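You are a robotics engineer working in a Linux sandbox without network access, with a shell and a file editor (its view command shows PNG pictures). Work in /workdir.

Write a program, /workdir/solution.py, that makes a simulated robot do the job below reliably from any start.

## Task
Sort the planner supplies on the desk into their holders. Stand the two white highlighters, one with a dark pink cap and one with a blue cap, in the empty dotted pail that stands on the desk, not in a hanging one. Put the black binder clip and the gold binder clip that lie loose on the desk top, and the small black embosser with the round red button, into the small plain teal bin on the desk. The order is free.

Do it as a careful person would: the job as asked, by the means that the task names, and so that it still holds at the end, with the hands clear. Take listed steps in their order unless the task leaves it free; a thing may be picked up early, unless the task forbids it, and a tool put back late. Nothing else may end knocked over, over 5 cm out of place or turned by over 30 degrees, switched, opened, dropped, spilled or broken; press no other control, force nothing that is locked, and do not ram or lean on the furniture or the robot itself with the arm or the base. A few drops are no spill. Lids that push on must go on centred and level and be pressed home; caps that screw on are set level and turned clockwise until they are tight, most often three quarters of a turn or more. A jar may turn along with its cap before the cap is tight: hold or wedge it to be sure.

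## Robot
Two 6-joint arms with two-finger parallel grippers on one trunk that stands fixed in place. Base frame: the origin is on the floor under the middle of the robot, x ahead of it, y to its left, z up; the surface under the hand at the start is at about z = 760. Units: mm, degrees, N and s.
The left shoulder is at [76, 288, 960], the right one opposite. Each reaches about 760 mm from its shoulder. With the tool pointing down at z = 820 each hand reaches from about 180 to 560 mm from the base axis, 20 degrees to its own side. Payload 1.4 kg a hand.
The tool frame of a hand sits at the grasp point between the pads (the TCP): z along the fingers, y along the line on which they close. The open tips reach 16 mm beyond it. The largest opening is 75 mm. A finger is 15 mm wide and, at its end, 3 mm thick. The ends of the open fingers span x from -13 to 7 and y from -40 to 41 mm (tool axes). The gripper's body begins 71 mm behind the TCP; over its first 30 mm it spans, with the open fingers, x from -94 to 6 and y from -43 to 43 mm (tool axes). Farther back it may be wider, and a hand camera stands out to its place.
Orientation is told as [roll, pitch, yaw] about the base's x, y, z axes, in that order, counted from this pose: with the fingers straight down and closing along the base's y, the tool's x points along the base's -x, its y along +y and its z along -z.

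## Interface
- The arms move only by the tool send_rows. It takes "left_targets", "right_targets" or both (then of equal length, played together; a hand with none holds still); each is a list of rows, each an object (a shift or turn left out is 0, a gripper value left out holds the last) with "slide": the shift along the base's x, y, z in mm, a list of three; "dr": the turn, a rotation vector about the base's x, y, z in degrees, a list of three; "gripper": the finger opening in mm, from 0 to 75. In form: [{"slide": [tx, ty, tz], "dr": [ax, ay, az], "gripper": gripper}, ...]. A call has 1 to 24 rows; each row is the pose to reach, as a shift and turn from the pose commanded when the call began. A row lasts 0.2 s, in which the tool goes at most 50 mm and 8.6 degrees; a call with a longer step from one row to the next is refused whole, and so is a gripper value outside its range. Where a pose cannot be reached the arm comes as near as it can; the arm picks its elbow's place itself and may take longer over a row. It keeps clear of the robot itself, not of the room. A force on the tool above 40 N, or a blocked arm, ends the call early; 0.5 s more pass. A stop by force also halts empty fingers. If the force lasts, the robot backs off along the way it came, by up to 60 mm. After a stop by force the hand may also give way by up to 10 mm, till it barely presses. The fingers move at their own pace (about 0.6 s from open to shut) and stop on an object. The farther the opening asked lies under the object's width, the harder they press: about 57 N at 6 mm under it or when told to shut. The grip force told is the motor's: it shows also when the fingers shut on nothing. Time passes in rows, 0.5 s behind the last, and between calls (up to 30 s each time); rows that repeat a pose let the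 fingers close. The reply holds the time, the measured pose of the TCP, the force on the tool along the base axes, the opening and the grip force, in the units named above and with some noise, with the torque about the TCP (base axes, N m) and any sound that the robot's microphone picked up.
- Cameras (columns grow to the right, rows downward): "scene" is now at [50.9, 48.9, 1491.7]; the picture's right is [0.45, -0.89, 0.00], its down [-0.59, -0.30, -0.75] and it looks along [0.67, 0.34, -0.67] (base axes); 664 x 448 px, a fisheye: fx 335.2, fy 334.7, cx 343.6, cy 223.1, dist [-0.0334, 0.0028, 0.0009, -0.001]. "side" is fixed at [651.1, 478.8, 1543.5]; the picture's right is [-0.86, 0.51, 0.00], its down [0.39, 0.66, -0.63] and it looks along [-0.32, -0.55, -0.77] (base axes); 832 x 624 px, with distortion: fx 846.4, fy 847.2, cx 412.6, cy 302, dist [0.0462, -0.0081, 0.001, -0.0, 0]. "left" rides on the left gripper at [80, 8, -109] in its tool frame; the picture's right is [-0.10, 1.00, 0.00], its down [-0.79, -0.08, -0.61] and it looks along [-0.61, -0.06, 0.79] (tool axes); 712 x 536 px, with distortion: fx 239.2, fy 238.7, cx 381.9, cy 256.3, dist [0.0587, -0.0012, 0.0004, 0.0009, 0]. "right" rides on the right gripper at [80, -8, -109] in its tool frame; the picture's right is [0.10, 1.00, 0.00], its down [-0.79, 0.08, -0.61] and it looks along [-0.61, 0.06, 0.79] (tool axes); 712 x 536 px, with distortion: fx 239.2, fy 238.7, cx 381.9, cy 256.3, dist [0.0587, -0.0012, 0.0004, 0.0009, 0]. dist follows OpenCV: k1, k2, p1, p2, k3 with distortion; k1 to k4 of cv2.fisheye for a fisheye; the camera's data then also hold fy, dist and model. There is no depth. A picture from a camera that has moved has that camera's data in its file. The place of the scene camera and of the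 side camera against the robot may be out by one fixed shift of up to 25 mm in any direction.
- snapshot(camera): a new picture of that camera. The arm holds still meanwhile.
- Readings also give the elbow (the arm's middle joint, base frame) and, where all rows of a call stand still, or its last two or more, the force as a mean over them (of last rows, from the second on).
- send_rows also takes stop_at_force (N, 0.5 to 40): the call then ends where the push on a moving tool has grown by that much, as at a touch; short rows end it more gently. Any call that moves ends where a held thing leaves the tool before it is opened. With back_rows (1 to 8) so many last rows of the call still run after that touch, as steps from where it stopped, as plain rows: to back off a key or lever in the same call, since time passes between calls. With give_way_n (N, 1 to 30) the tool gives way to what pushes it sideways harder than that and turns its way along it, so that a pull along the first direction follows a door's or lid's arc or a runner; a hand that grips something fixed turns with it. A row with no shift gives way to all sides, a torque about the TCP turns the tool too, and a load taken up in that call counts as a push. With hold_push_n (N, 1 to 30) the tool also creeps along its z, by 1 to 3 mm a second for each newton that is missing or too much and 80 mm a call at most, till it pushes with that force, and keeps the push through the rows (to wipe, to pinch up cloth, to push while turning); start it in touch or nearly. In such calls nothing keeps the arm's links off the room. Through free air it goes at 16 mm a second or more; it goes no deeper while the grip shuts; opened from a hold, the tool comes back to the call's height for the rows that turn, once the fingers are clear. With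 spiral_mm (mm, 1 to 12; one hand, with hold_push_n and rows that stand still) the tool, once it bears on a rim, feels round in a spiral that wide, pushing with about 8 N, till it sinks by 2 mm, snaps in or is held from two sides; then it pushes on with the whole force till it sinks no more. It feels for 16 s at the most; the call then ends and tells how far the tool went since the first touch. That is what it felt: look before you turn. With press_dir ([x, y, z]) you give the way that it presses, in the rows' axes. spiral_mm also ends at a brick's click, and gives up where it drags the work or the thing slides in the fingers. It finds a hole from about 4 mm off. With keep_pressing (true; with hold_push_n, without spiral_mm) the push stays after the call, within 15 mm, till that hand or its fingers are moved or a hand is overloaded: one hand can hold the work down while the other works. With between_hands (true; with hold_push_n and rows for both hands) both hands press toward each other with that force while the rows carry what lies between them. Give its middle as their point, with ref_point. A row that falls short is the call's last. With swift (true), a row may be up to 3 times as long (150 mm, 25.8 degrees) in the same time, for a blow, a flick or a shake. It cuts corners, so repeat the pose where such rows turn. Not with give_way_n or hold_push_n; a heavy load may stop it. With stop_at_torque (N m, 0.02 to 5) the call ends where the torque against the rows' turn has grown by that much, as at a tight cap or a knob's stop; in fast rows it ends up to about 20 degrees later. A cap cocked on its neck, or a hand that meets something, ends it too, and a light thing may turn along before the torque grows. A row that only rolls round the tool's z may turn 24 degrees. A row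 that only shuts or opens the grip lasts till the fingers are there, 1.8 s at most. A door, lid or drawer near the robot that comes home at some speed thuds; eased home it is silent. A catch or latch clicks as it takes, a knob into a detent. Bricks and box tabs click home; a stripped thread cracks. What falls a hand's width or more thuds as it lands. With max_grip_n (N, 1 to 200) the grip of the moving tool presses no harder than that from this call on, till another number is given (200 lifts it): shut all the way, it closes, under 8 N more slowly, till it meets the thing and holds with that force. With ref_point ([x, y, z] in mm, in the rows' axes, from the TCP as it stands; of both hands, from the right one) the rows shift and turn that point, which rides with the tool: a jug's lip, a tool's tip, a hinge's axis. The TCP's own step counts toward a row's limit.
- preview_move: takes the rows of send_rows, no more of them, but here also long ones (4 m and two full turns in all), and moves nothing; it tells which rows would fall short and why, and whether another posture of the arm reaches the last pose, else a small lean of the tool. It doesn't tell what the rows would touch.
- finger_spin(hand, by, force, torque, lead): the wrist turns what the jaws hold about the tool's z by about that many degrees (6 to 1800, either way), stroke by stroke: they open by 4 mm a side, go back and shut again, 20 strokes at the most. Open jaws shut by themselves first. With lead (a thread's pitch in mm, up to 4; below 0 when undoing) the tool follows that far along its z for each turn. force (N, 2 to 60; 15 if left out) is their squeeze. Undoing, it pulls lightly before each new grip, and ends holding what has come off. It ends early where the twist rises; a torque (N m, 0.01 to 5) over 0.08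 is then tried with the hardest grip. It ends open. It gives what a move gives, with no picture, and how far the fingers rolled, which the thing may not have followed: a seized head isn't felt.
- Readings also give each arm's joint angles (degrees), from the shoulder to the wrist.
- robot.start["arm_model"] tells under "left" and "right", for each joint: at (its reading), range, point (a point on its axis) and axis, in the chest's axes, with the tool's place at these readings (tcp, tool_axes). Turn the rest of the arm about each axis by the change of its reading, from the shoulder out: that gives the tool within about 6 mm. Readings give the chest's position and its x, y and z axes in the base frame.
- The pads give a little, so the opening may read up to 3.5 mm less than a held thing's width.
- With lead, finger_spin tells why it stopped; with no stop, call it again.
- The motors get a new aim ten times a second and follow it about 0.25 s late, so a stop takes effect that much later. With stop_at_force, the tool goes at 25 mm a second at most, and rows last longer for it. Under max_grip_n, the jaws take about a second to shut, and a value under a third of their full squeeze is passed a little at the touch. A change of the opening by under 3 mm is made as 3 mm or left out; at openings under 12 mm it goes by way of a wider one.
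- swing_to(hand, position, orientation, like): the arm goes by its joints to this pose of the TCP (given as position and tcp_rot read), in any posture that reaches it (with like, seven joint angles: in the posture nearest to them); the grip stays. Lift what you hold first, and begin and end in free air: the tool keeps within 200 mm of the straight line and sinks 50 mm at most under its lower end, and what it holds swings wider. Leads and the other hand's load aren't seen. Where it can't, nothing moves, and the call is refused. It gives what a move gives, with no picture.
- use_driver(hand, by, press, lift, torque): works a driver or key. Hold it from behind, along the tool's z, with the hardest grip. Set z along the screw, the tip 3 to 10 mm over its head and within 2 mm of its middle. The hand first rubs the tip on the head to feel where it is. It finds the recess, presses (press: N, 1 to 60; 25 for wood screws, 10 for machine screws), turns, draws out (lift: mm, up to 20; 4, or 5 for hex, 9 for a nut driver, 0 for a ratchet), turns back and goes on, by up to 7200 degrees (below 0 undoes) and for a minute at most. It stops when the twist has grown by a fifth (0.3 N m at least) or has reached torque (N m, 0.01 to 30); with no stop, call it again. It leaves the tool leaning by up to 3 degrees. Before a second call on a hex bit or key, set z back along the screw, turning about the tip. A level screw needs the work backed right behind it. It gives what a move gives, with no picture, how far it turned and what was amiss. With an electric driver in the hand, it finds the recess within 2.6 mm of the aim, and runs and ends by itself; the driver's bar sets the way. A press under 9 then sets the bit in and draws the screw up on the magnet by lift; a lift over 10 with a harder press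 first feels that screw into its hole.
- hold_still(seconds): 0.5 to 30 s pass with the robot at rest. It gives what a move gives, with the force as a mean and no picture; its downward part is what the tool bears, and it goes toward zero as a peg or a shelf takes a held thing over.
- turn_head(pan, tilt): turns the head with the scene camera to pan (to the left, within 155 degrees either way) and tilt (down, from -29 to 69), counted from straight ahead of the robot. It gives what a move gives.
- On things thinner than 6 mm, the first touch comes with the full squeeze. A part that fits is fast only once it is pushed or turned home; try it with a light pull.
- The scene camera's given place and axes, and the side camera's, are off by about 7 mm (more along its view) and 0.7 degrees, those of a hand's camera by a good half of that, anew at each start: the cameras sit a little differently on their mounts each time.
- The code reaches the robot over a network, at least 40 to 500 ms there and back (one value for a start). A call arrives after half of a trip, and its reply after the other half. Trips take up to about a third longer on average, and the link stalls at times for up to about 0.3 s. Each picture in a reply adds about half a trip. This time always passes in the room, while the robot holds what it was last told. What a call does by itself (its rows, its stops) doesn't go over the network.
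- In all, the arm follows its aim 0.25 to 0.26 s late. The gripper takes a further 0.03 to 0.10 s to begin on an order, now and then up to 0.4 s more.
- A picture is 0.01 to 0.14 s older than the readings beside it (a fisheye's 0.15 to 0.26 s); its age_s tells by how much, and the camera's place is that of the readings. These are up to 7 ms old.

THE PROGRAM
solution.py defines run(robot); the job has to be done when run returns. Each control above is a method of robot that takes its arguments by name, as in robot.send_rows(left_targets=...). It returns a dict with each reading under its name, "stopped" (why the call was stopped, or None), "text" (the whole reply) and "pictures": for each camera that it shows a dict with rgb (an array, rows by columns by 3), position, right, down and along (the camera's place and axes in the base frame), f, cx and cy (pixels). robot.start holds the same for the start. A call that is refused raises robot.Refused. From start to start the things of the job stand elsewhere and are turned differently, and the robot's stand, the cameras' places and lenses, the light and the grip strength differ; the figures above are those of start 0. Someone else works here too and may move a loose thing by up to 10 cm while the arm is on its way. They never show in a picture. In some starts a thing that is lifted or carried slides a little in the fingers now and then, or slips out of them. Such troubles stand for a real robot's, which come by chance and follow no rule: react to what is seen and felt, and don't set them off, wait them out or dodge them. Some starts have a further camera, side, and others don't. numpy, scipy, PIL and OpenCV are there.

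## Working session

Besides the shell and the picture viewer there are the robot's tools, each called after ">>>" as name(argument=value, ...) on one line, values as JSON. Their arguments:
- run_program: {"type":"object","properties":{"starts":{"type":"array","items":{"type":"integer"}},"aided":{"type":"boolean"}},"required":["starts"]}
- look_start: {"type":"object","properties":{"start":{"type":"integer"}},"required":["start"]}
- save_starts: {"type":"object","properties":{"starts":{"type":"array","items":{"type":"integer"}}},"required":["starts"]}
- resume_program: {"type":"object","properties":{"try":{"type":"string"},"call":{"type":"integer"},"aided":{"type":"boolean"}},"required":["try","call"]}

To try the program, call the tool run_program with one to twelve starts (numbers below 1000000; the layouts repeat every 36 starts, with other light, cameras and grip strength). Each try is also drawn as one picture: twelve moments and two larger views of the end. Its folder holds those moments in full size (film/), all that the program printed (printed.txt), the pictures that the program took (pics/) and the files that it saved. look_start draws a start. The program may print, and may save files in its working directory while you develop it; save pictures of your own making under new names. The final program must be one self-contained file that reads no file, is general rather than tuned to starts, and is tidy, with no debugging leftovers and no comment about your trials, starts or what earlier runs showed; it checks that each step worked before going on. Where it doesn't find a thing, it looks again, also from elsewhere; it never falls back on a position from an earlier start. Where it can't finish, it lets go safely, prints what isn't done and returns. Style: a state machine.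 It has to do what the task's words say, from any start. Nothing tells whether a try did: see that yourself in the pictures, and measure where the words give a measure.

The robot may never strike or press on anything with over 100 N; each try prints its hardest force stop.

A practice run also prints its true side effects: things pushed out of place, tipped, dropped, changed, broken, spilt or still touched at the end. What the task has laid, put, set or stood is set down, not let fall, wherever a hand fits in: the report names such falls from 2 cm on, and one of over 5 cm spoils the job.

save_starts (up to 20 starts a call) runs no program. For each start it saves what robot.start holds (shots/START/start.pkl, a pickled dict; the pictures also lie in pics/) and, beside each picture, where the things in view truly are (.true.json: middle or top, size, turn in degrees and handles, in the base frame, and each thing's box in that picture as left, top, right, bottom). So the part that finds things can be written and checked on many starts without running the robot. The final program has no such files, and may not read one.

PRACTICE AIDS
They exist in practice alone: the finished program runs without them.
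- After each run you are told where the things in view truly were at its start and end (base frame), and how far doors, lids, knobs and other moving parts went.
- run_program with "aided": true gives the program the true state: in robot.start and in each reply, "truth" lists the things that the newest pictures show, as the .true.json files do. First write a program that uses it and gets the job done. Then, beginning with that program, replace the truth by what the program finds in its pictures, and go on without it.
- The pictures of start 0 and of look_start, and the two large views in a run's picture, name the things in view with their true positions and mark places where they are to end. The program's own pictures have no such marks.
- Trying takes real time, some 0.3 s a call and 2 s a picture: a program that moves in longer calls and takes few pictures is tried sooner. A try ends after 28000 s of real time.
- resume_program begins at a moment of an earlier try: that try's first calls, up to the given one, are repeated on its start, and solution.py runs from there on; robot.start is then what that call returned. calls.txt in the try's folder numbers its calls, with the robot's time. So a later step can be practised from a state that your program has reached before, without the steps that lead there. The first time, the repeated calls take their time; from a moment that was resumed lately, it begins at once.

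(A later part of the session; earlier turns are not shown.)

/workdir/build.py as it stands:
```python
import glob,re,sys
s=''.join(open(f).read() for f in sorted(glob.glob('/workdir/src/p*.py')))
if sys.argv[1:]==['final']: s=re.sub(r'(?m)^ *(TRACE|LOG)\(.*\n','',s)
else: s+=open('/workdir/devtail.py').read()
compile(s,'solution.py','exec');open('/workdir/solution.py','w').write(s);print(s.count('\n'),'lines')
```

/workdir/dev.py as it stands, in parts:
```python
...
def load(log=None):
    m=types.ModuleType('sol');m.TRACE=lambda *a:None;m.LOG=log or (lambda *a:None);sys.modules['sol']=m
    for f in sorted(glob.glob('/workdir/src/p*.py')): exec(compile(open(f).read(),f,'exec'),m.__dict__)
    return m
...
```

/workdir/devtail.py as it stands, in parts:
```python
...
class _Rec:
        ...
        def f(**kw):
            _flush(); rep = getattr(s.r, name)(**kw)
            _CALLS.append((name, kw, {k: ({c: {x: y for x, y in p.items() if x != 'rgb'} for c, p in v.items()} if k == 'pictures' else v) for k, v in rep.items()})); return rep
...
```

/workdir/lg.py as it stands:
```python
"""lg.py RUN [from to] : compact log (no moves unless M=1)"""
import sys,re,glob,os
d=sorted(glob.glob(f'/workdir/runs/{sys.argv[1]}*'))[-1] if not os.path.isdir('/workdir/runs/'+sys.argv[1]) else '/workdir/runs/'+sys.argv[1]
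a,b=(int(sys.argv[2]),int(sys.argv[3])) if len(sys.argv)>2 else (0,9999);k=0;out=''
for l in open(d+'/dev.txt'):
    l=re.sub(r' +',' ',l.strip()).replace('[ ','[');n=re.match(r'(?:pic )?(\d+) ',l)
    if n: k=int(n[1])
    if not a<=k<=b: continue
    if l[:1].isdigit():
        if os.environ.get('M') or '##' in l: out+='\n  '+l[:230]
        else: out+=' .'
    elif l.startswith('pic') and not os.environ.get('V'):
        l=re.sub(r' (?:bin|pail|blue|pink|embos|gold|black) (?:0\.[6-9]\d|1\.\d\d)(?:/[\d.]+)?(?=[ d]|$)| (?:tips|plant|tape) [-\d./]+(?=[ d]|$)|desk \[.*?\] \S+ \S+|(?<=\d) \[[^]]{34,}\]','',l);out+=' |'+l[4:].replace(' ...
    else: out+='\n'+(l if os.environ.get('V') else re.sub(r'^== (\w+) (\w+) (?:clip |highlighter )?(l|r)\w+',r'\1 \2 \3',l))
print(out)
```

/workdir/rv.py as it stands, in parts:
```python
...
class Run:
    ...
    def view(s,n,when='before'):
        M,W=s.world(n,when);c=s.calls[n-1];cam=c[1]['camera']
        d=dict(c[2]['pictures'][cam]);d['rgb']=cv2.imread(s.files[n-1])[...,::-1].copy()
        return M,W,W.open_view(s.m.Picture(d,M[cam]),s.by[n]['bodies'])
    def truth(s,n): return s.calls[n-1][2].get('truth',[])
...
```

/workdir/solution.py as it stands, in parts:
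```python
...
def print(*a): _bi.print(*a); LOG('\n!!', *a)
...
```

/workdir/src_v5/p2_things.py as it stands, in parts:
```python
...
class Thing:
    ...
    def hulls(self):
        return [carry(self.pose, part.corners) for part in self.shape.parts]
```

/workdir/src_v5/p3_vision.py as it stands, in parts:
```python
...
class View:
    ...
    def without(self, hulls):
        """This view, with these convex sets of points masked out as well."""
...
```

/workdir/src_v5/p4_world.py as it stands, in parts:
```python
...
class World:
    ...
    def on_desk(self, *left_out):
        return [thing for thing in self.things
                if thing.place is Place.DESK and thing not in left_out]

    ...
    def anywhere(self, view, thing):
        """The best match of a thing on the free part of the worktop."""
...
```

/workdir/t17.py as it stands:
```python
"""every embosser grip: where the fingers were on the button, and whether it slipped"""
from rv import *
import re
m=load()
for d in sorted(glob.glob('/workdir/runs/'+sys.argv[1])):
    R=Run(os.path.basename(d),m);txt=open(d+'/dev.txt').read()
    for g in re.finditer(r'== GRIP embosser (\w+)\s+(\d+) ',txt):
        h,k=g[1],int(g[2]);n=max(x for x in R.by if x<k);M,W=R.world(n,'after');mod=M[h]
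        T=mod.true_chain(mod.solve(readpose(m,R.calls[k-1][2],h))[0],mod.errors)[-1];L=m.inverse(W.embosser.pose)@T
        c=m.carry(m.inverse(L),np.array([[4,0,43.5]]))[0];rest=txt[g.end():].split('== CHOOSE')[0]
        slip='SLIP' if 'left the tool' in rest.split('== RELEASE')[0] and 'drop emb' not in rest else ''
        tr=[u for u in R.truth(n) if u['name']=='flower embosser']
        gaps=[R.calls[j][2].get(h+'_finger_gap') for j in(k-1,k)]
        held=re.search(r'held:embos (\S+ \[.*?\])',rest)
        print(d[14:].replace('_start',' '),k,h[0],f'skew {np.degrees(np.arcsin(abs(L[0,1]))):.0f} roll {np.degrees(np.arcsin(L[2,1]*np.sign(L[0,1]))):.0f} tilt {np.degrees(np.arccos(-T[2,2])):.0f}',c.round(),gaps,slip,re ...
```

```bash
cd /workdir && cat devtail.py
```

```text
# ---- development recorder
import pickle as _pk, time as _tm, traceback as _tb, builtins as _bi
np.set_printoptions(precision=1, suppress=True, linewidth=200)
_OUT, _CALLS, _SNAP, _PEND = [], [], [], []
def LOG(*a): _OUT.append(' '.join(np.array2string(x,precision=2) if isinstance(x,np.ndarray) else str(x) for x in a))
def print(*a): _bi.print(*a); LOG('\n!!', *a)
def _flush():
    if _PEND:
        j, v, before, bodies, k = _PEND.pop(); _SNAP.append(dict(k=k, before=before, after=_state(j), bodies=bodies, camera=v.picture.camera()))
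def _state(j):
    w = j.world
    return _pk.loads(_pk.dumps(dict(errors=[x.errors for x in w.models], cov=w.covariance, desk=w.desk, colours=[w.desk_colours.get(x) for x in w.models], gaps=[a.gap() for a in j.arms],
        things=[(t.place.name, t.pose, t.held, t.turn_votes) for t in w.things])))
def TRACE(k, t, *a):
    out = _OUT.append; n = t.name[:5].strip() if t else 'tips'
    if k == 'score': out(f' {n} {a[0].score:.2f}' + (f'/{a[1].score:.2f}' if a[1].pose is not None else ''))
    if k == 'chi' and a[0] > 12: out(f'({a[0]:.0f})')
    if k == 'inside': out(f' inside:{n} {a[0].score:.2f}')
    if k == 'held': out(f' held:{n} {a[1]:.2f}>{a[0].score:.2f} {twist_between(t.held, a[0].pose) / [1, 1, 1, DEG, DEG, DEG]}')
    if k == 'view':
        j = a[0]; out(f'\n  pic {len(_CALLS)} {_CALLS[-1][1]["camera"]}:')
        _PEND.append((j, a[1], _state(j), np.vstack([e.model.body(e.joints(), hand_balls(e.gap())) for e in j.arms]), len(_CALLS) - 1))
    if k == 'sent':
        r = a[0]; out(f'\n    {len(_CALLS)} {r.name[0]} t{r.reading["time"]:.0f} n{a[1]} at{origin(r.tool())} lag{origin(r.read_pose()) - origin(r.commanded)} F{np.round(r.reading[r.name + "_wrist_force"]).astype(int)} g{r.gap()}')
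        extra = [f'{x}: {y}' for x, y in r.reading.items() if not x.startswith(('stops so far', 'left_', 'right_', 'chest', 'head', 'time', 'text', 'pictures', 'truth')) and 'allow' not in x and y]
        if extra: out(' ## ' + '; '.join(extra))
    if k == 'glide': out(f' err{origin(a[0].tool()) - origin(a[1])}')
class _Rec:
    def __init__(s, r): s.r, s.start, s.Refused = r, r.start, r.Refused
    def __getattr__(s, name):
        def f(**kw):
            _flush(); rep = getattr(s.r, name)(**kw)
            _CALLS.append((name, kw, {k: ({c: {x: y for x, y in p.items() if x != 'rgb'} for c, p in v.items()} if k == 'pictures' else v) for k, v in rep.items()})); return rep
        return f
def run(robot):
    t0, c0 = _tm.time(), _tm.process_time()
    try: Job(_Rec(robot)).run()
    except Exception: print(_tb.format_exc()[-900:])
    finally:
        _flush(); print(f'real {_tm.time() - t0:.0f} cpu {_tm.process_time() - c0:.0f} calls {len(_CALLS)} pics {len(_SNAP)}')
        open('dev.txt', 'w').write(''.join(_OUT) + '\n')
        st = dict(robot.start); st['pictures'] = {c: {x: y for x, y in p.items() if x != 'rgb'} for c, p in st['pictures'].items()}
        _pk.dump((st, _CALLS, _SNAP), open('dev.pkl', 'wb'))
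```

```bash
cd /workdir && OMP_NUM_THREADS=1 python3 t17.py '018*' 2>&1 | cut -c1-220 | head -40; OMP_NUM_THREADS=1 python3 t17.py '01[12]*' 2>&1 | cut -c1-220 | head -40
```

```text
018 108 94 l skew 1 roll 1 tilt 41 [0. 1. 2.] [34.5, 34.5]  0.95>0.97 [-0.5 -0.2 0.6 0. -0.3 -0.2]
018 109 100 l skew 73 roll -17 tilt 51 [-2.  1.  6.] [48.5, 48.5]  0.76>0.96 [-1.8 -0.2 1.5 0.2 -1.6 -0.1]
018 112 94 l skew 74 roll -16 tilt 36 [0. 1. 5.] [48.3, 48.3]  0.98>1.08 [-1.9 0.3 4.4 -0.1 -3. 0.5]
018 119 94 l skew 68 roll -7 tilt 47 [-1. -1.  5.] [45.8, 45.8]  0.81>0.87 [-1.6 -0.1 2.1 -0. -1.8 -0.2]
018 120 93 r skew 72 roll -18 tilt 61 [-1. -1.  5.] [48.3, 48.3]  0.62>0.89 [ 3.6 0. -1.1 0.3 3. 0.5]
018 122 165 l skew 62 roll -28 tilt 55 [2. 1. 8.] [48.1, 48.1]  0.68>0.75 [-1.2 -0. 2.4 0.2 -0.4 0.4]
018 122 191 r skew 1 roll 2 tilt 25 [-3. -1.  5.] [34.6, 34.6]  0.61>0.75 [-4.6 -0.2 5.1 0.4 -3.8 0.2]
018 124 93 r skew 75 roll -14 tilt 46 [-0. -0.  6.] [47.9, 47.9]  1.03>1.07 [-1.3 0.6 2.9 -0.3 -2.2 0.1]
018 127 162 l skew 5 roll 12 tilt 60 [0. 1. 8.] [33.6, 0.0] SLIP 
018 127 194 r skew 10 roll -2 tilt 57 [1. 1. 3.] [34.4, 10.1] SLIP 
018 127 222 r skew 4 roll 1 tilt 54 [-2.  1.  6.] [34.4, 34.2]  0.74>0.77 [-0.7 0. 1.4 0.1 -1.4 0. ]
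018 128 121 r skew 11 roll 28 tilt 43 [ 4. 10. 13.] [26.0, 0.0] SLIP 
018 128 209 r skew 33 roll 21 tilt 39 [-1. -1.  4.] [32.9, 32.5]  0.57>0.60 [ 0.9 0.2 0.3 -0.1 0.2 0. ]
018 131 126 r skew 6 roll -17 tilt 51 [-3.  1.  5.] [34.0, 34.0]  0.51>0.56 [1.9 0.1 1.2 0. 0.5 0.1]
018 138 95 l skew 2 roll -11 tilt 11 [1. 1. 3.] [34.3, 34.3]  0.44>0.57 [ 0.9 -0.2 -0.6 0.1 -1.3 -0.2]
018 139 96 r skew 1 roll -0 tilt 6 [-1. -1.  6.] [34.3, 7.1] SLIP 
018 139 112 r skew 4 roll 1 tilt 11 [ 1. -0.  6.] [34.3, 34.3]  0.71>0.82 [ 0.9 0.1 0.8 -0.1 0.4 -0.1]
011 38 103 l skew 1 roll 2 tilt 2 [-1.  0.  4.] [34.6, 34.6]  0.48>0.62 [-0.7 0.5 -1.4 -0.3 -2.2 -0.7]
011 39 98 r skew 84 roll 6 tilt 45 [-3.  1.  5.] [43.9, 43.9]  0.87>0.94 [-0.2 0.1 -0.9 -0. -0.1 0. ]
011 42 93 r skew 77 roll -7 tilt 49 [-2.  1.  5.] [46.9, 46.9]  0.84>0.96 [-2.3 -0.1 2.3 -0. -2.5 -0.1]
011 43 102 r skew 85 roll 2 tilt 23 [ 1. -1.  4.] [44.4, 25.2] SLIP 
011 43 132 r skew 3 roll -2 tilt 23 [-2. -1.  3.] [34.6, 34.6]  0.97>1.13 [-2.9 0.2 5.2 0.5 1.9 1. ]
011 44 91 l skew 58 roll -3 tilt 42 [0. 3. 4.] [43.2, 43.2]  0.84>1.12 [-3.3 -0.1 5. 0.1 -3.7 0.2]
011 45 92 r skew 46 roll 1 tilt 56 [-1.  3.  6.] [40.6, 40.6]  0.78>0.83 [ 0.1 0.1 0.9 -0.1 -0.8 0.1]
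011 46 102 l skew 9 roll 3 tilt 52 [ 3. -1.  4.] [34.3, 34.3]  0.74>0.96 [-1.9 -0.6 3.2 0.5 -2.9 -0.3]
011 49 93 l skew 11 roll 4 tilt 43 [-0. -2.  7.] [34.2, 34.2]  0.81>0.94 [-2.5 -0.8 3.2 0.7 -2.9 0. ]
011 5 94 l skew 89 roll 1 tilt 43 [ 3. -0.  5.] [45.4, 45.4]  1.02>1.16 [-4.9 0.5 6.6 -0. -3.7 0.7]
011 50 153 r skew 71 roll -14 tilt 62 [1. 0. 5.] [47.2, 47.2]  0.44>0.78 [ 0.5 -0.3 5.3 0.1 2.8 0.6]
011 51 91 r skew 12 roll 3 tilt 56 [0. 0. 4.] [34.6, 34.6]  0.61>0.65 [-0.7 0.8 1.3 -0.6 -0.3 -0. ]
011 53 95 l skew 76 roll 14 tilt 42 [-1. -1.  3.] [40.7, 40.7]  1.01>1.11 [-2.7 0.2 3.5 0.1 -2.7 -0.2]
012 100 91 l skew 27 roll 1 tilt 41 [5. 2. 3.] [36.3, 36.3]  1.02>1.14 [-1.4 0.3 1.9 -0.3 -1.3 0.3]
012 101 93 l skew 53 roll 2 tilt 50 [0. 2. 3.] [40.6, 40.5]  0.36>0.44 [ 3.9 0.8 -1.6 -0.4 2. 0.9]
012 103 103 r skew 10 roll -1 tilt 32 [1. 0. 7.] [34.5, 34.5]  0.81>1.05 [-0.2 -1.2 2.8 0.9 -0.5 -0.5]
012 90 94 l skew 69 roll 5 tilt 54 [5. 0. 5.] [40.2, 0.0] SLIP 
012 90 115 r skew 67 roll 0 tilt 58 [ 2. -0.  4.] [43.5, 43.5]  0.71>0.79 [ 0.3 -0.4 0.1 0.3 -0.6 -0.3]
012 91 157 r skew 3 roll 3 tilt 59 [-0. -2.  5.] [34.4, 34.4]  0.52>0.67 [-1.5 0.4 1.5 -0. -1. -0.1]
012 91 184 l skew 37 roll -1 tilt 10 [-1.  1.  1.] [39.0, 39.0]  0.62>0.84 [-2.8 -0.1 1.8 -0.3 -3.1 0.6]
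012 92 117 r skew 12 roll 26 tilt 43 [1. 2. 7.] [32.4, 32.4]  0.73>0.75 [-1.8 0.4 3.5 0.5 1.6 0.7]
012 93 101 r skew 75 roll 9 tilt 60 [-3.  1.  8.] [0.0, 57.1]  
012 93 116 l skew 77 roll 13 tilt 58 [ 3. -1.  7.] [38.9, 29.0]  0.44>0.49 [ 2.5 -1.1 0.9 0.4 -0.6 -0.1]
012 94 95 l skew 47 roll 1 tilt 58 [-2. -0.  6.] [39.9, 39.9]  0.39>0.47 [-0.7 1.6 0.3 -0.8 0.8 1.1]
012 96 91 l skew 88 roll 1 tilt 26 [-0.  0.  7.] [45.5, 45.5]  0.98>1.03 [-2.2 0.1 2.1 0. -2.1 0.2]
012 97 92 l skew 2 roll -1 tilt 47 [-7. -1.  1.] [34.7, 34.7]  0.61>0.84 [-0.6 -0.4 1.3 0.6 -2.5 -0. ]
012 98 93 l skew 76 roll 0 tilt 45 [-2. -1.  3.] [44.8, 44.8]  0.93>1.05 [-2. -0.1 1.6 0.3 -1.9 0.3]
012 99 99 r skew 6 roll -1 tilt 30 [2. 1. 9.] [34.4, 34.4]  0.97>1.12 [-4.6 1.2 5.4 -0.4 -2.4 0.4]
```

```bash
cd /workdir && grep -h "slipped out\|missed the" runs/01[128]*/printed.txt | sort | uniq -c; grep -l "slipped out" runs/01[128]*/printed.txt; M=1 python3 lg.py 018_start139 90 102 | cut -c1-260; M=1 python3 lg.py 018_start127 157 166 | cut -c1-260;  M=1 python3 lg.py 018_start127 189 197 | cut -c1-260
```

```text
      1 grip: the fingers missed the embosser
      5 recover: the embosser has slipped out of the fingers
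runs/012_start90/printed.txt
runs/018_start127/printed.txt
runs/018_start128/printed.txt
runs/018_start139/printed.txt
 |90R pink 0.28 cost 0.23 0.23
  91 r t171 n5 at[491. -298.6 819.2] lag[3.4 1.4 6.4] F[0 1 3] g59.2 err[0.5 0.9 0.3]
  92 r t172 n4 at[488.2 -301. 808.9] lag[1.3 1.3 5.3] F[-2 1 2] g59.2 err[-2.3 -0.1 -1.1]
  93 r t174 n4 at[490. -301. 808.1] lag[0.9 1.2 3.6] F[-2 1 0] g59.2 err[-0.5 -0.1 -1.8]
  94 r t175 n4 at[489.7 -301.3 808.2] lag[0.2 0.7 1.9] F[-5 0 0] g59.2 err[-0.8 -0.4 -1.8] |95R pink 0.27 cost 0.23 0.23
GRIP embosser r
  96 r t177 n2 at[489.6 -301.5 808.6] lag[-0.1 0.1 2.2] F[-1 0 0] g34.3
LIFT embosser r
  97 r t180 n7 at[489.1 -291.6 869.8] lag[-2. -1.6 -11.9] F[-6 0 -1] g7.1 ## stopped: stopped in row 7 (right hand): the held thing left the tool; the commanded pose is now the measured one; stopped in row 7 (right hand): the held t
!! lift: stopped in row 7 (right hand): the held thing left the tool; the commanded pose is now the measured one
RECOVER embosser r
  98 r t181 n2 at[489.2 -291.5 870.1] lag[0.1 0.1 0.2] F[0 0 0] g0.0
!! recover: the embosser has slipped out of the fingers
RECOVER embosser r
  99 r t182 n2 at[489.2 -291.5 870.1] lag[0.1 0.1 0.2] F[0 1 -1] g59.8
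  100 r t183 n4 at[487.7 -290.3 876. ] lag[-2.9 -0.4 -7.7] F[0 0 -2] g59.8 err[-3.1 -0.5 -8.1]
CALIBRATE embosser r
SURVEY embosser r
  101 r t187 n14 at[324.5 -478.1 986.3] lag[1.5 0.1 -0.3] F[1 0 0] g59.8
  102 r t190 n14 at[121.5 -627.5 1032. ] lag[1.5 -0.8 0.9] F[0 -1 2] g59.8

  157 l t308 n5 at[617.6 61. 815.8] lag[1.1 -2.5 10.2] F[0 -1 3] g47.0 err[-0.7 0.5 0.6]
  158 l t310 n4 at[617.7 63.5 804.7] lag[-0.6 -1.5 8.4] F[-2 0 2] g47.0 err[-1.9 1.1 -1.9]
  159 l t311 n4 at[619.6 62.4 803.5] lag[-0.7 -1.5 5.6] F[-5 4 1] g47.0 err[-0.1 0. -3. ]
  160 l t312 n4 at[621.4 62.2 805. ] lag[1.1 -1.8 4.1] F[1 -1 1] g47.0 err[1.8 -0.2 -1.5] |161L embos 0.78(19) cost 2.58 2.61 [-0.1 1.03 0.21 0. 6.9 0.17 15.29]
GRIP embosser l
  162 l t314 n2 at[618.8 61.6 807.1] lag[1.1 -1.8 4. ] F[0 -1 0] g33.6
LIFT embosser l
  163 l t318 n7 at[606.9 51.7 865.2] lag[-1.2 4.1 -9.8] F[1 0 -1] g0.0 ## stopped: stopped in row 7 (left hand): the held thing left the tool; the commanded pose is now the measured one; stopped in row 7 (left hand): the held thing 
!! lift: stopped in row 7 (left hand): the held thing left the tool; the commanded pose is now the measured one
RECOVER embosser l
  164 l t319 n2 at[606.9 51.8 865.2] lag[0. 0.1 0. ] F[1 0 -1] g0.0
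!! recover: the embosser has slipped out of the fingers
RECOVER embosser l
  165 l t320 n2 at[606.7 51.8 865.1] lag[-0.2 0.1 -0.1] F[-2 1 -2] g48.3
  166 l t321 n4 at[607.3 48.7 868. ] lag[-1.7 2.8 -11.1] F[6 -3 -2] g48.3 err[-1.4 2.6 -11. ]
CALIBRATE embosser l
SURVEY embosser l

  189 r t386 n4 at[614.7 41.1 816.9] lag[-0.6 0.4 9. ] F[-2 -1 2] g51.4 err[0.3 -0.8 2.3]
  190 r t387 n4 at[614.6 40.5 803.6] lag[-1.2 -1. 7. ] F[-3 -3 1] g51.4 err[-0.9 -1.5 -2. ]
  191 r t389 n4 at[615. 43.5 804.8] lag[-1.7 0.5 6.3] F[-10 -9 2] g51.4 err[-0.5 1.5 -0.8]
  192 r t390 n4 at[616.4 41.4 805. ] lag[-0.7 -0. 5.7] F[-9 -8 1] g51.4 err[0.9 -0.6 -0.7] |193R cost 2.14 2.12 [0.19 0.99 0.04 0. 4.7 0.12 16.51]
GRIP embosser r
  194 r t392 n2 at[616.1 41.2 805.5] lag[-0.5 0.1 6. ] F[-3 -3 2] g34.4
LIFT embosser r
  195 r t394 n7 at[603.3 35.9 857.8] lag[-2.3 -4.2 -17. ] F[-7 -7 -2] g10.1 ## stopped: stopped in row 7 (right hand): the held thing left the tool; the commanded pose is now the measured one; stopped in row 7 (right hand): the held
!! lift: stopped in row 7 (right hand): the held thing left the tool; the commanded pose is now the measured one
RECOVER embosser r
  196 r t396 n2 at[604.3 35.6 859.7] lag[0.9 -0.3 1.9] F[-4 -5 0] g0.0
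!! recover: the embosser has slipped out of the fingers
RECOVER embosser r
  197 r t397 n2 at[604.4 35.9 860. ] lag[1. 0. 2.2] F[1 2 1] g51.2
```

```bash
cd /workdir && cat resumetail.py | head -40; sed -n 90,100p runs/018_start139/calls.txt | cut -c1-250; OMP_NUM_THREADS=1 RAW=1 S=2.5 C="(260,150,520,400)" N=2 python3 rv.py 018_start139 95 111 && cp v/a.png v/b.png; ls runs/018_start139 runs/018_start139/film | head -40
```

```text
# ---- practice hook: go on from a moment after the embosser has fallen
_init = Job.__init__
def _init2(self, robot):
    robot.start['pictures'] = {c: robot.r.snapshot(camera=c)['pictures'][c] for c in ('left', 'right')}
    _init(self, robot); self.supplies = [self.world.embosser]; self.world.embosser.held = np.eye(4)
    for a in self.arms:
        if abs(a.joints() - a.model.parked).max() > .2: a.glide(shift([-30, 0, 130]) @ a.tool())
Job.__init__ = _init2
90 169.0 s snapshot
91 170.8 s send_rows
92 172.2 s send_rows
93 173.6 s send_rows
94 174.9 s send_rows
95 175.0 s snapshot
96 177.3 s send_rows
97 179.7 s send_rows
98 180.6 s send_rows
99 182.0 s send_rows
100 183.4 s send_rows
runs/018_start139:
calls.txt
dev.pkl
dev.txt
film
film.png
pics
printed.txt
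solution.py

runs/018_start139/film:
00_0s.png
01_16s.png
02_44s.png
03_69s.png
04_91s.png
05_114s.png
06_148s.png
07_183s.png
08_227s.png
09_269s.png
10_306s.png
11_341s.png
```

View /workdir/v/b.png

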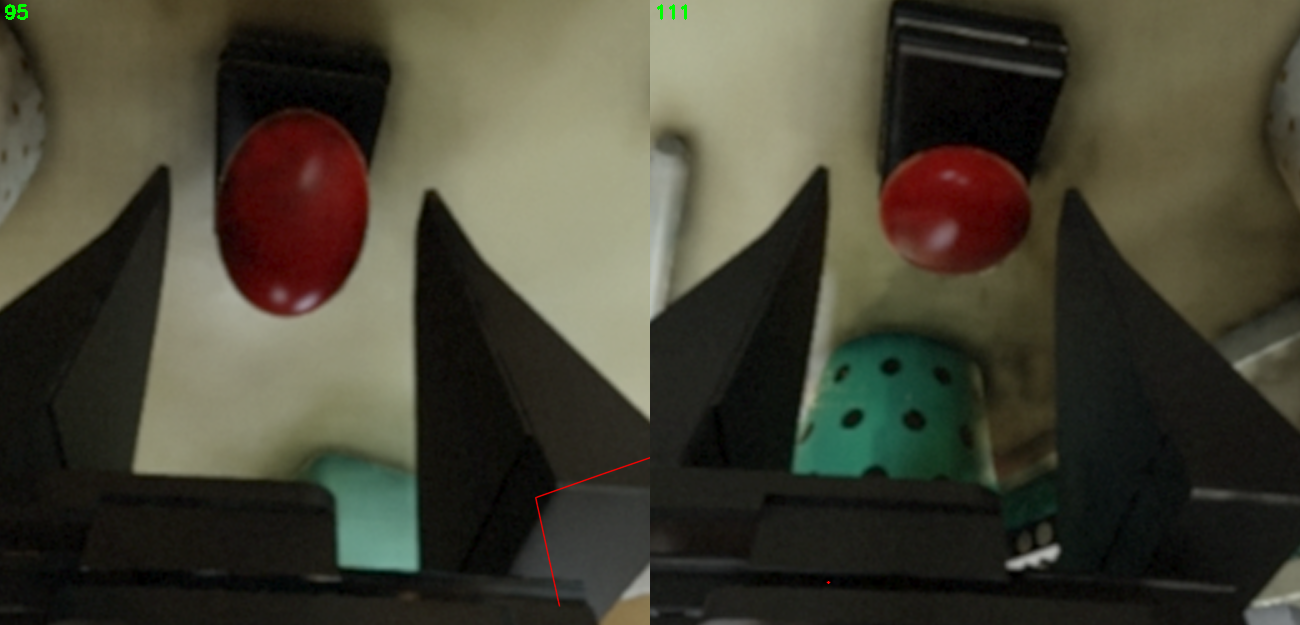

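```bash
cd /workdir && cat > exp_slip.py <<'EOF'
import sys
deeper, force = float(sys.argv[1]), float(sys.argv[2]); hand = sys.argv[3] if len(sys.argv)>3 else 'right'
open('/workdir/solution.py','w').write(f'''
import numpy as np
from scipy.spatial.transform import Rotation as Rot
def run(robot):
    h='{hand}'
    z=Rot.from_euler('xyz',robot.start[h+'_tcp_rot'],degrees=True).apply([0,0,-1])
    def go(rows,**k):
        r=robot.send_rows(**{{h+'_targets':rows}},**k)
        print(r['time'],r[h+'_position'],r[h+'_finger_gap'],r[h+'_finger_force'],r[h+'_wrist_force'],r['stopped'])
        return r
    def see():
        r=robot.snapshot(camera=h)
        print([t for t in r['truth'] if 'embos' in t['name']])
    if {deeper}: go([dict(slide=list(z*{deeper}*s)) for s in (.3,.7,1,1)])
    go([dict(gripper=0),dict()],max_grip_n={force}); see()
    go([dict(slide=[0,0,75*s]) for s in np.cumsum([.3,.7,1,1,1,.7,.3])/5]); see()
    for _ in range(3):
        go([dict(slide=[0,0,s]) for s in (10,30,50,30,10,0,0,0,0,0,0,0)]); see()
''')
EOF
python3 exp_slip.py 0 30
```

```text
(no output)
```

>>> resume_program(try="018_start139", call=95, aided=true)

```text
start 139: the program ran to its end; ended at 189 s after 10 calls; force stops 0; side effects: none; picture: runs/019_start139/film.png
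truly, at the start (base frame, mm): highlighter middle [345.0, -362.0, 766.0], turned 55.0 degrees; highlighter middle [261.0, -323.0, 766.0], turned 39.0 degrees; flower embosser middle [482.0, -298.0, 770.0], turned -99.0 degrees; mini bin middle [465.0, -74.0, 790.0], turned 63.0 degrees; binder clip middle [398.0, -281.0, 768.0], turned 54.0 degrees; binder clip middle [275.0, -244.0, 768.0], turned 112.0 degrees; dotted pail middle [419.0, -448.0, 845.0], turned -89.0 degrees; embosser button middle [481.0, -301.0, 801.0], slid to -0.0 (shut 0.0, open 7.0); highlighter middle [491.0, -619.0, 941.0], turned -45.0 degrees; page flag box middle [537.0, -559.0, 1102.0], turned -140.0 degrees; page flag box lid middle [537.0, -559.0, 1109.0], turned -140.0 degrees; journal card box lid middle [419.0, -687.0, 972.0], turned -134.0 degrees; clip tray middle [565.0, -532.0, 951.0], turned -135.0 degrees; journal card box middle [419.0, -687.0, 963.0], turned -134.0 degrees; clear stamp box lid middle [421.0, -692.0, 948.0], turned -135.0 degrees; clear stamp box middle [421.0, -692.0, 942.0], turned -135.0 degrees
truly, at the end (base frame, mm): highlighter middle [345.0, -362.0, 766.0], turned 55.0 degrees; highlighter middle [261.0, -323.0, 766.0], turned 39.0 degrees; flower embosser middle [474.0, -303.0, 770.0], turned -103.0 degrees; mini bin middle [465.0, -74.0, 790.0], turned 62.0 degrees; binder clip middle [487.0, -59.0, 788.0], turned -131.0 degrees; binder clip middle [484.0, -59.0, 772.0], turned -122.0 degrees; embosser button middle [473.0, -306.0, 801.0], slid to -0.0 (shut 0.0, open 7.0); artificial succulent middle [595.0, -317.0, 827.0], turned -135.0 degrees; dotted pail middle [419.0, -448.0, 845.0], turned -89.0 degrees; note holder middle [610.0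, -452.0, 944.0], turned -135.0 degrees; clip tray middle [565.0, -532.0, 951.0], turned -135.0 degrees; memo pad middle [675.0, -400.0, 1014.0], turned -133.0 degrees; washi tape roll middle [622.0, -85.0, 767.0], turned -135.0 degrees; gel pen middle [778.0, -269.0, 769.0], turned -140.0 degrees; sheet protector pack middle [518.0, -634.0, 857.0], turned -135.0 degrees; insert pad middle [515.0, -641.0, 866.0], turned -136.0 degrees
truly, parts that move: embosser button slides from 0 (shut) to 7 (open) mm: -0 at the start, -0 to -0 on the way, -0 at the end; foil press power button slides from 0 (shut) to 2 (open) mm: -0 at the start, -0 to -0 on the way, -0 at the end; hutch drawer slides from 0 (shut) to 164 (open) mm: 0 at the start, 0 to 0 on the way, 0 at the end
177.0 [478.0, -307.0, 811.5] 34.3 28.4 [-1.4, -0.2, 1.1] None
[{'name': 'flower embosser', 'centre': [480.0, -298.0, 770.0], 'size': [54.0, 44.0, 21.0], 'yaw': -99.0, 'tilt': 0, 'foot_top_z': [760.0, 781.0]}, {'name': 'embosser button', 'centre': [480.0, -301.0, 801.0], 'handles': [[480.0, -299.0, 816.0]], 'moves': 'slides', 'axis': [0.0, 0.0, -1.0], 'now': -0.0, 'shut_open': [0.0, 7.0]}]
179.7 [476.7, -307.4, 874.4] 0.0 2.8 [1.0, -0.3, 0.7] stopped in row 7 (right hand): the held thing left the tool; the commanded pose is now the measured one
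[{'name': 'flower embosser', 'centre': [474.0, -303.0, 770.0], 'size': [54.0, 44.0, 21.0], 'yaw': -103.0, 'tilt': 0, 'foot_top_z': [760.0, 781.0]}, {'name': 'embosser button', 'centre': [473.0, -306.0, 801.0], 'handles': [[474.0, -305.0, 816.0]], 'moves': 'slides', 'axis': [0.0, 0.0, -1.0], 'now': -0.0, 'shut_open': [0.0, 7.0]}]
182.8 [478.6, -307.2, 879.7] 0.0 3.3 [1.1, 0.1, 1.4] None
[{'name': 'flower embosser', 'centre': [474.0, -303.0, 770.0], 'size': [54.0, 44.0, 21.0], 'yaw': -103.0, 'tilt': 0, 'foot_top_z': [760.0, 781.0]}, {'name': 'embosser button', 'centre': [473.0, -306.0, 801.0], 'handles': [[474.0, -305.0, 816.0]], 'moves': 'slides', 'axis': [0.0, 0.0, -1.0], 'now': -0.0, 'shut_open': [0.0, 7.0]}]
185.8 [478.8, -307.2, 880.9] 0.0 2.9 [0.0, -0.3, 0.9] None
[{'name': 'flower embosser', 'centre': [474.0, -303.0, 770.0], 'size': [54.0, 44.0, 21.0], 'yaw': -103.0, 'tilt': 0, 'foot_top_z': [760.0, 781.0]}, {'name': 'embosser button', 'centre': [473.0, -306.0, 801.0], 'handles': [[474.0, -305.0, 816.0]], 'moves': 'slides', 'axis': [0.0, 0.0, -1.0], 'now': -0.0, 'shut_open': [0.0, 7.0]}]
188.9 [479.1, -306.6, 881.2] 0.0 2.4 [-0.2, -0.1, 1.8] None
[{'name': 'flower embosser', 'centre': [474.0, -303.0, 770.0], 'size': [54.0, 44.0, 21.0], 'yaw': -103.0, 'tilt': 0, 'foot_top_z': [760.0, 781.0]}, {'name': 'embosser button', 'centre': [473.0, -306.0, 801.0], 'handles': [[474.0, -305.0, 816.0]], 'moves': 'slides', 'axis': [0.0, 0.0, -1.0], 'now': -0.0, 'shut_open': [0.0, 7.0]}]
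```

```bash
cd /workdir && sed -i "s/print(\[t for t in r\['truth'\] if 'embos' in t\['name'\]\])/print([(t['centre'],t.get('tilt'),t.get('now')) for t in r['truth'] if 'embos' in t['name']])/" exp_slip.py && python3 exp_slip.py 8 30
```

```text
(no output)
```

>>> resume_program(try="018_start139", call=95, aided=true)

```text
start 139: the program ran to its end; ended at 190 s after 11 calls; force stops 0; side effects: embosser button is still touched; picture: runs/020_start139/film.png
truly, at the start (base frame, mm): highlighter middle [345.0, -362.0, 766.0], turned 55.0 degrees; highlighter middle [261.0, -323.0, 766.0], turned 39.0 degrees; flower embosser middle [482.0, -298.0, 770.0], turned -99.0 degrees; mini bin middle [465.0, -74.0, 790.0], turned 63.0 degrees; binder clip middle [398.0, -281.0, 768.0], turned 54.0 degrees; binder clip middle [275.0, -244.0, 768.0], turned 112.0 degrees; dotted pail middle [419.0, -448.0, 845.0], turned -89.0 degrees; embosser button middle [481.0, -301.0, 801.0], slid to -0.0 (shut 0.0, open 7.0); highlighter middle [491.0, -619.0, 941.0], turned -45.0 degrees; page flag box middle [537.0, -559.0, 1102.0], turned -140.0 degrees; page flag box lid middle [537.0, -559.0, 1109.0], turned -140.0 degrees; journal card box lid middle [419.0, -687.0, 972.0], turned -134.0 degrees; clip tray middle [565.0, -532.0, 951.0], turned -135.0 degrees; journal card box middle [419.0, -687.0, 963.0], turned -134.0 degrees; clear stamp box lid middle [421.0, -692.0, 948.0], turned -135.0 degrees; clear stamp box middle [421.0, -692.0, 942.0], turned -135.0 degrees
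truly, at the end (base frame, mm): highlighter middle [345.0, -362.0, 766.0], turned 55.0 degrees; highlighter middle [261.0, -323.0, 766.0], turned 39.0 degrees; flower embosser middle [482.0, -298.0, 846.0], turned -98.0 degrees; mini bin middle [465.0, -74.0, 790.0], turned 62.0 degrees; binder clip middle [487.0, -59.0, 788.0], turned -131.0 degrees; binder clip middle [484.0, -59.0, 772.0], turned -122.0 degrees; embosser button middle [481.0, -301.0, 876.0], slid to -0.0 (shut 0.0, open 7.0); artificial succulent middle [595.0, -317.0, 827.0], turned -135.0 degrees; dotted pail middle [419.0, -448.0, 845.0], turned -89.0 degrees; note holder middle [610.0, -452.0, 944.0], turned -135.0 degrees; clip tray middle [565.0, -532.0, 951.0], turned -135.0 degrees; memo pad middle [675.0, -400.0, 1014.0], turned -133.0 degrees; washi tape roll middle [622.0, -85.0, 767.0], turned -135.0 degrees; gel pen middle [778.0, -269.0, 769.0], turned -140.0 degrees; sheet protector pack middle [518.0, -634.0, 857.0], turned -135.0 degrees; memo pad middle [716.0, -507.0, 1015.0], turned -139.0 degrees
truly, parts that move: embosser button slides from 0 (shut) to 7 (open) mm: -0 at the start, -0 to -0 on the way, -0 at the end
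176.4 [480.8, -305.9, 806.6] 59.2 0.1 [-2.6, 0.5, 1.8] None
178.6 [480.4, -305.6, 805.9] 34.3 28.4 [-2.6, 0.0, 2.0] None
[([483.0, -298.0, 771.0], 0, None), ([482.0, -301.0, 801.0], None, 0.0)]
180.6 [474.3, -306.4, 864.7] 34.3 28.3 [0.0, 0.1, -3.0] None
[([475.0, -298.0, 828.0], 2, None), ([476.0, -301.0, 859.0], None, -0.0)]
183.7 [479.1, -306.1, 880.6] 34.3 27.9 [0.7, -0.7, -0.3] None
[([481.0, -298.0, 845.0], 0, None), ([480.0, -301.0, 875.0], None, -0.0)]
186.7 [478.0, -305.9, 879.7] 34.3 28.0 [-0.1, -0.4, 0.1] None
[([480.0, -298.0, 844.0], 0, None), ([479.0, -301.0, 874.0], None, -0.0)]
189.8 [479.5, -306.6, 881.4] 34.3 28.3 [-0.8, 0.4, 1.0] None
[([482.0, -298.0, 846.0], 0, None), ([481.0, -301.0, 876.0], None, -0.0)]
```

```bash
cd /workdir && python3 exp_slip.py 6 30
```

```text
(no output)
```

>>> resume_program(try="018_start127", call=193, aided=true)

```text
start 127: the program ran to its end; ended at 407 s after 11 calls; force stops 0; side effects: none; picture: runs/021_start127/film.png
truly, at the start (base frame, mm): highlighter middle [431.0, -74.0, 766.0], turned 84.0 degrees; third dotted pail top [532.0, -48.0, 764.0], turned -64.0 degrees; highlighter middle [330.0, -169.0, 766.0], turned -71.0 degrees; flower embosser middle [616.0, 62.0, 770.0], turned 13.0 degrees; mini bin middle [340.0, 220.0, 790.0], turned -73.0 degrees; binder clip middle [536.0, 64.0, 768.0], turned 29.0 degrees; binder clip middle [400.0, 102.0, 768.0], turned -66.0 degrees; felt pen middle [489.0, -494.0, 821.0], turned -93.0 degrees; foil press middle [518.0, -499.0, 792.0], turned -90.0 degrees; washi tape roll middle [450.0, 330.0, 767.0], turned -90.0 degrees; artificial succulent middle [595.0, 147.0, 827.0], turned -90.0 degrees; foil press power button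 middle [472.0, -677.0, 818.0], slid to -0.0 (shut 0.0, open 2.0); dotted pail middle [532.0, -48.0, 845.0], turned -64.0 degrees; foil press reverse button middle [472.0, -727.0, 818.0], slid to -0.0 (shut 0.0, open 2.0); embosser button middle [620.0, 63.0, 801.0], slid to -0.0 (shut 0.0, open 7.0); memo pad middle [710.0, 145.0, 1014.0], turned -88.0 degrees
truly, at the end (base frame, mm): highlighter middle [511.0, -67.0, 825.0], turned -141.0 degrees; highlighter middle [491.0, -59.0, 830.0], turned 17.0 degrees; flower embosser middle [618.0, 25.0, 770.0], turned 2.0 degrees; mini bin middle [337.0, 220.0, 790.0], turned -73.0 degrees; binder clip middle [346.0, 241.0, 772.0], turned 16.0 degrees; binder clip middle [316.0, 228.0, 781.0], turned -94.0 degrees; embosser button middle [621.0, 24.0, 801.0], slid to -0.0 (shut 0.0, open 7.0); note holder middle [701.0, 62.0, 944.0], turned -90.0 degrees; artificial succulent middle [595.0, 147.0, 827.0], turned -90.0 degrees; note block middle [702.0, 62.0, 949.0], turned -90.0 degrees; dotted pail middle [518.0, -52.0, 845.0], turned -56.0 degrees; clip tray middle [726.0, -27.0, 951.0], turned -90.0 degrees; fineliner pen middle [737.0, -45.0, 816.0], turned -90.0 degrees; fineliner pen middle [737.0, -57.0, 816.0], turned -90.0 degrees; brush marker middle [739.0, -49.0, 801.0], turned -90.0 degrees; fineliner pen middle [737.0, -69.0, 816.0], turned -90.0 degrees
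truly, parts that move: foil press power button slides from 0 (shut) to 2 (open) mm: -0 at the start, -0 to -0 on the way, -0 at the end; foil press reverse button slides from 0 (shut) to 2 (open) mm: -0 at the start, -0 to -0 on the way, -0 at the end; embosser button slides from 0 (shut) to 7 (open) mm: -0 at the start, -0 to -0 on the way, -0 at the end; second striped planner cover turns from 0 (shut) to 175 (open) degrees: 0 at the start, 0 to 0 on the way, 0 at the end; leather album cover turns from 0 (shut) to 175 (open) degrees: 0 at the start, 0 to 0 on the way, 0 at the end; first striped planner cover turns from 0 (shut) to 175 (open) degrees: 0 at the start, 0 to 0 on the way, 0 at the end; hutch drawer slides from 0 (shut) to 164 (open) mm: 0 at the start, 0 to 0 on the way, 0 at the end; stapler arm turns from 0 (shut) to 9 (open) degrees: -0 at the start, -0 to -0 on the way, -0 at the end
391.4 [609.9, 45.8, 817.8] 51.4 0.0 [-7.0, -5.3, 1.4] None
393.2 [610.4, 46.2, 817.4] 34.9 28.4 [-5.1, -3.5, 1.1] None
[([610.0, 40.0, 771.0], 0, None), ([613.0, 39.0, 801.0], None, -0.0)]
396.9 [607.4, 43.3, 873.5] 0.0 8.7 [-0.8, 0.2, 0.1] stopped in row 7 (right hand): the held thing left the tool; the commanded pose is now the measured one
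[([618.0, 25.0, 770.0], 0, None), ([621.0, 24.0, 801.0], None, -0.0)]
400.0 [608.0, 43.2, 878.0] 0.0 8.6 [1.2, 1.4, 0.0] None
[([618.0, 25.0, 770.0], 0, None), ([621.0, 24.0, 801.0], None, -0.0)]
403.3 [607.8, 44.1, 879.8] 0.0 8.8 [2.7, 3.6, 1.1] None
[([618.0, 25.0, 770.0], 0, None), ([621.0, 24.0, 801.0], None, -0.0)]
406.4 [608.2, 44.1, 879.1] 0.0 8.2 [1.7, 2.4, 0.2] None
[([618.0, 25.0, 770.0], 0, None), ([621.0, 24.0, 801.0], None, -0.0)]
```

```bash
cd /workdir && python3 - <<'EOF'
import pickle,cv2,glob,numpy as np
s,c,_=pickle.load(open('runs/018_start127/dev.pkl','rb'))
for k in (191,193): r=c[k][2]; print(r['right_position'],r['right_tcp_rot'])
fs=sorted(f for f in glob.glob('runs/021_start127/pics/*') if not f.endswith('json'));print(fs)
f1=[f for f in fs if 'right' in f]
fs2=sorted(f for f in glob.glob('runs/019_start139/pics/*right*') if not f.endswith('json'))
fs3=sorted(f for f in glob.glob('runs/020_start139/pics/*right*') if not f.endswith('json'))
print(fs2,fs3)
L=[cv2.resize(cv2.imread(f)[160:340,280:480],None,fx=2.5,fy=2.5,interpolation=cv2.INTER_CUBIC) for f in (f1[-5],fs2[-5],fs3[-5])]
im=np.hstack(L);im=(255*(im/255.)**.6).astype('uint8');cv2.imwrite('v/b.png',im)
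EOF
```

```text
[605.1, 45.4, 819.6] [1.0, -59.6, -6.4]
[605.3, 45.5, 819.9] [1.0, -59.6, -6.4]
['runs/021_start127/pics/226_right.png', 'runs/021_start127/pics/229_right.png', 'runs/021_start127/pics/231_right.png', 'runs/021_start127/pics/233_right.png', 'runs/021_start127/pics/236_right.png', 'runs/021_start127/pics/238_right.png']
['runs/019_start139/pics/118_right.png', 'runs/019_start139/pics/120_right.png', 'runs/019_start139/pics/122_right.png', 'runs/019_start139/pics/125_right.png', 'runs/019_start139/pics/127_right.png', 'runs/019_start139/pics/129_right.png'] ['runs/020_start139/pics/119_right.png', 'runs/020_start139/pics/122_right.png', 'runs/020_start139/pics/124_right.png', 'runs/020_start139/pics/126_right.png', 'runs/020_start139/pics/129_right.png', 'runs/020_start139/pics/131_right.png']
```

View /workdir/v/b.png

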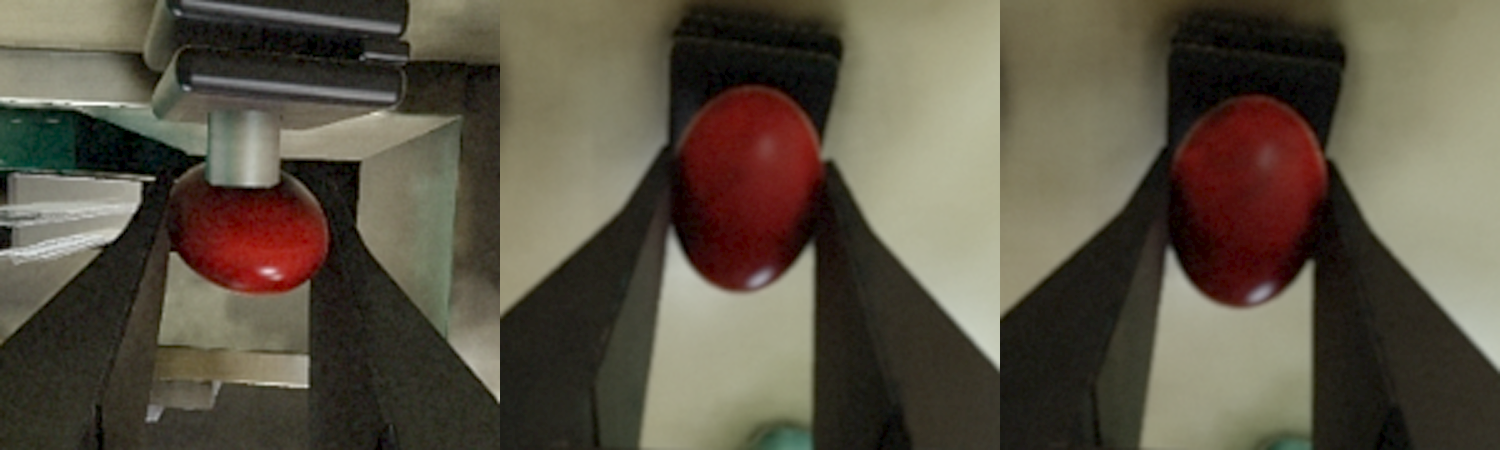

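```bash
cd /workdir && python3 build.py && cat > t18.py <<'EOF'
"""scores of each rest of the embosser in given pictures"""
from rv import *
m=load()
for arg in sys.argv[1:]:
    run,ns=arg.split(':');R=Run(run,m)
    for n in map(int,ns.split(',')):
        M,W,v=R.view(n);t=W.embosser;v=v.without([h for o in W.on_desk(t) for h in o.hulls()]);t.held=None;out=[]
        for rest in t.shape.rests:
            t.rest=rest;out.append(round(float(W.anywhere(v,t).score),2))
        print(run,n,R.calls[n-1][1]['camera'],out,[(u['centre'],u['tilt']) for u in R.truth(n) if u['name']=='flower embosser'])
EOF
grep -h "embos 0.00/[01]\.[0-9]*" runs/01[567]*/dev.txt -o -H | head -0; for d in runs/01[567]*; do echo $d $(grep -o "pic [0-9]* [a-z]*:.*embos 0.00/\(1\.\|0\.[789]\)" $d/dev.txt | cut -d: -f1 | tr '\n' ' '); done; for d in runs/018_start1{27,28,39}; do echo $d $(grep -o "pic [0-9]* [a-z]*:.*embos 0.00/\(1\.\|0\.[789]\)" $d/dev.txt | cut -d: -f1 | tr '\n' ' '); done
```

```text
1722 lines
runs/015_start23 pic 4 scene pic 42 scene
runs/015_start30 pic 4 scene pic 45 scene pic 67 scene
runs/015_start32 pic 4 scene pic 35 left pic 41 scene pic 61 scene
runs/015_start33 pic 4 scene pic 47 scene
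runs/015_start34 pic 4 scene pic 43 scene
runs/015_start35 pic 4 scene pic 45 scene pic 52 left pic 72 scene pic 91 scene
runs/015_start42 pic 4 scene pic 47 scene pic 68 scene pic 84 scene
runs/015_start44 pic 4 scene pic 41 scene pic 52 left pic 70 scene
runs/016_start33 pic 2 scene pic 60 scene
runs/017_start34 pic 2 scene
runs/018_start127 pic 4 scene pic 169 scene pic 201 scene
runs/018_start128 pic 4 scene pic 128 scene
runs/018_start139 pic 6 scene pic 103 scene pic 130 scene pic 163 scene pic 194 scene
```

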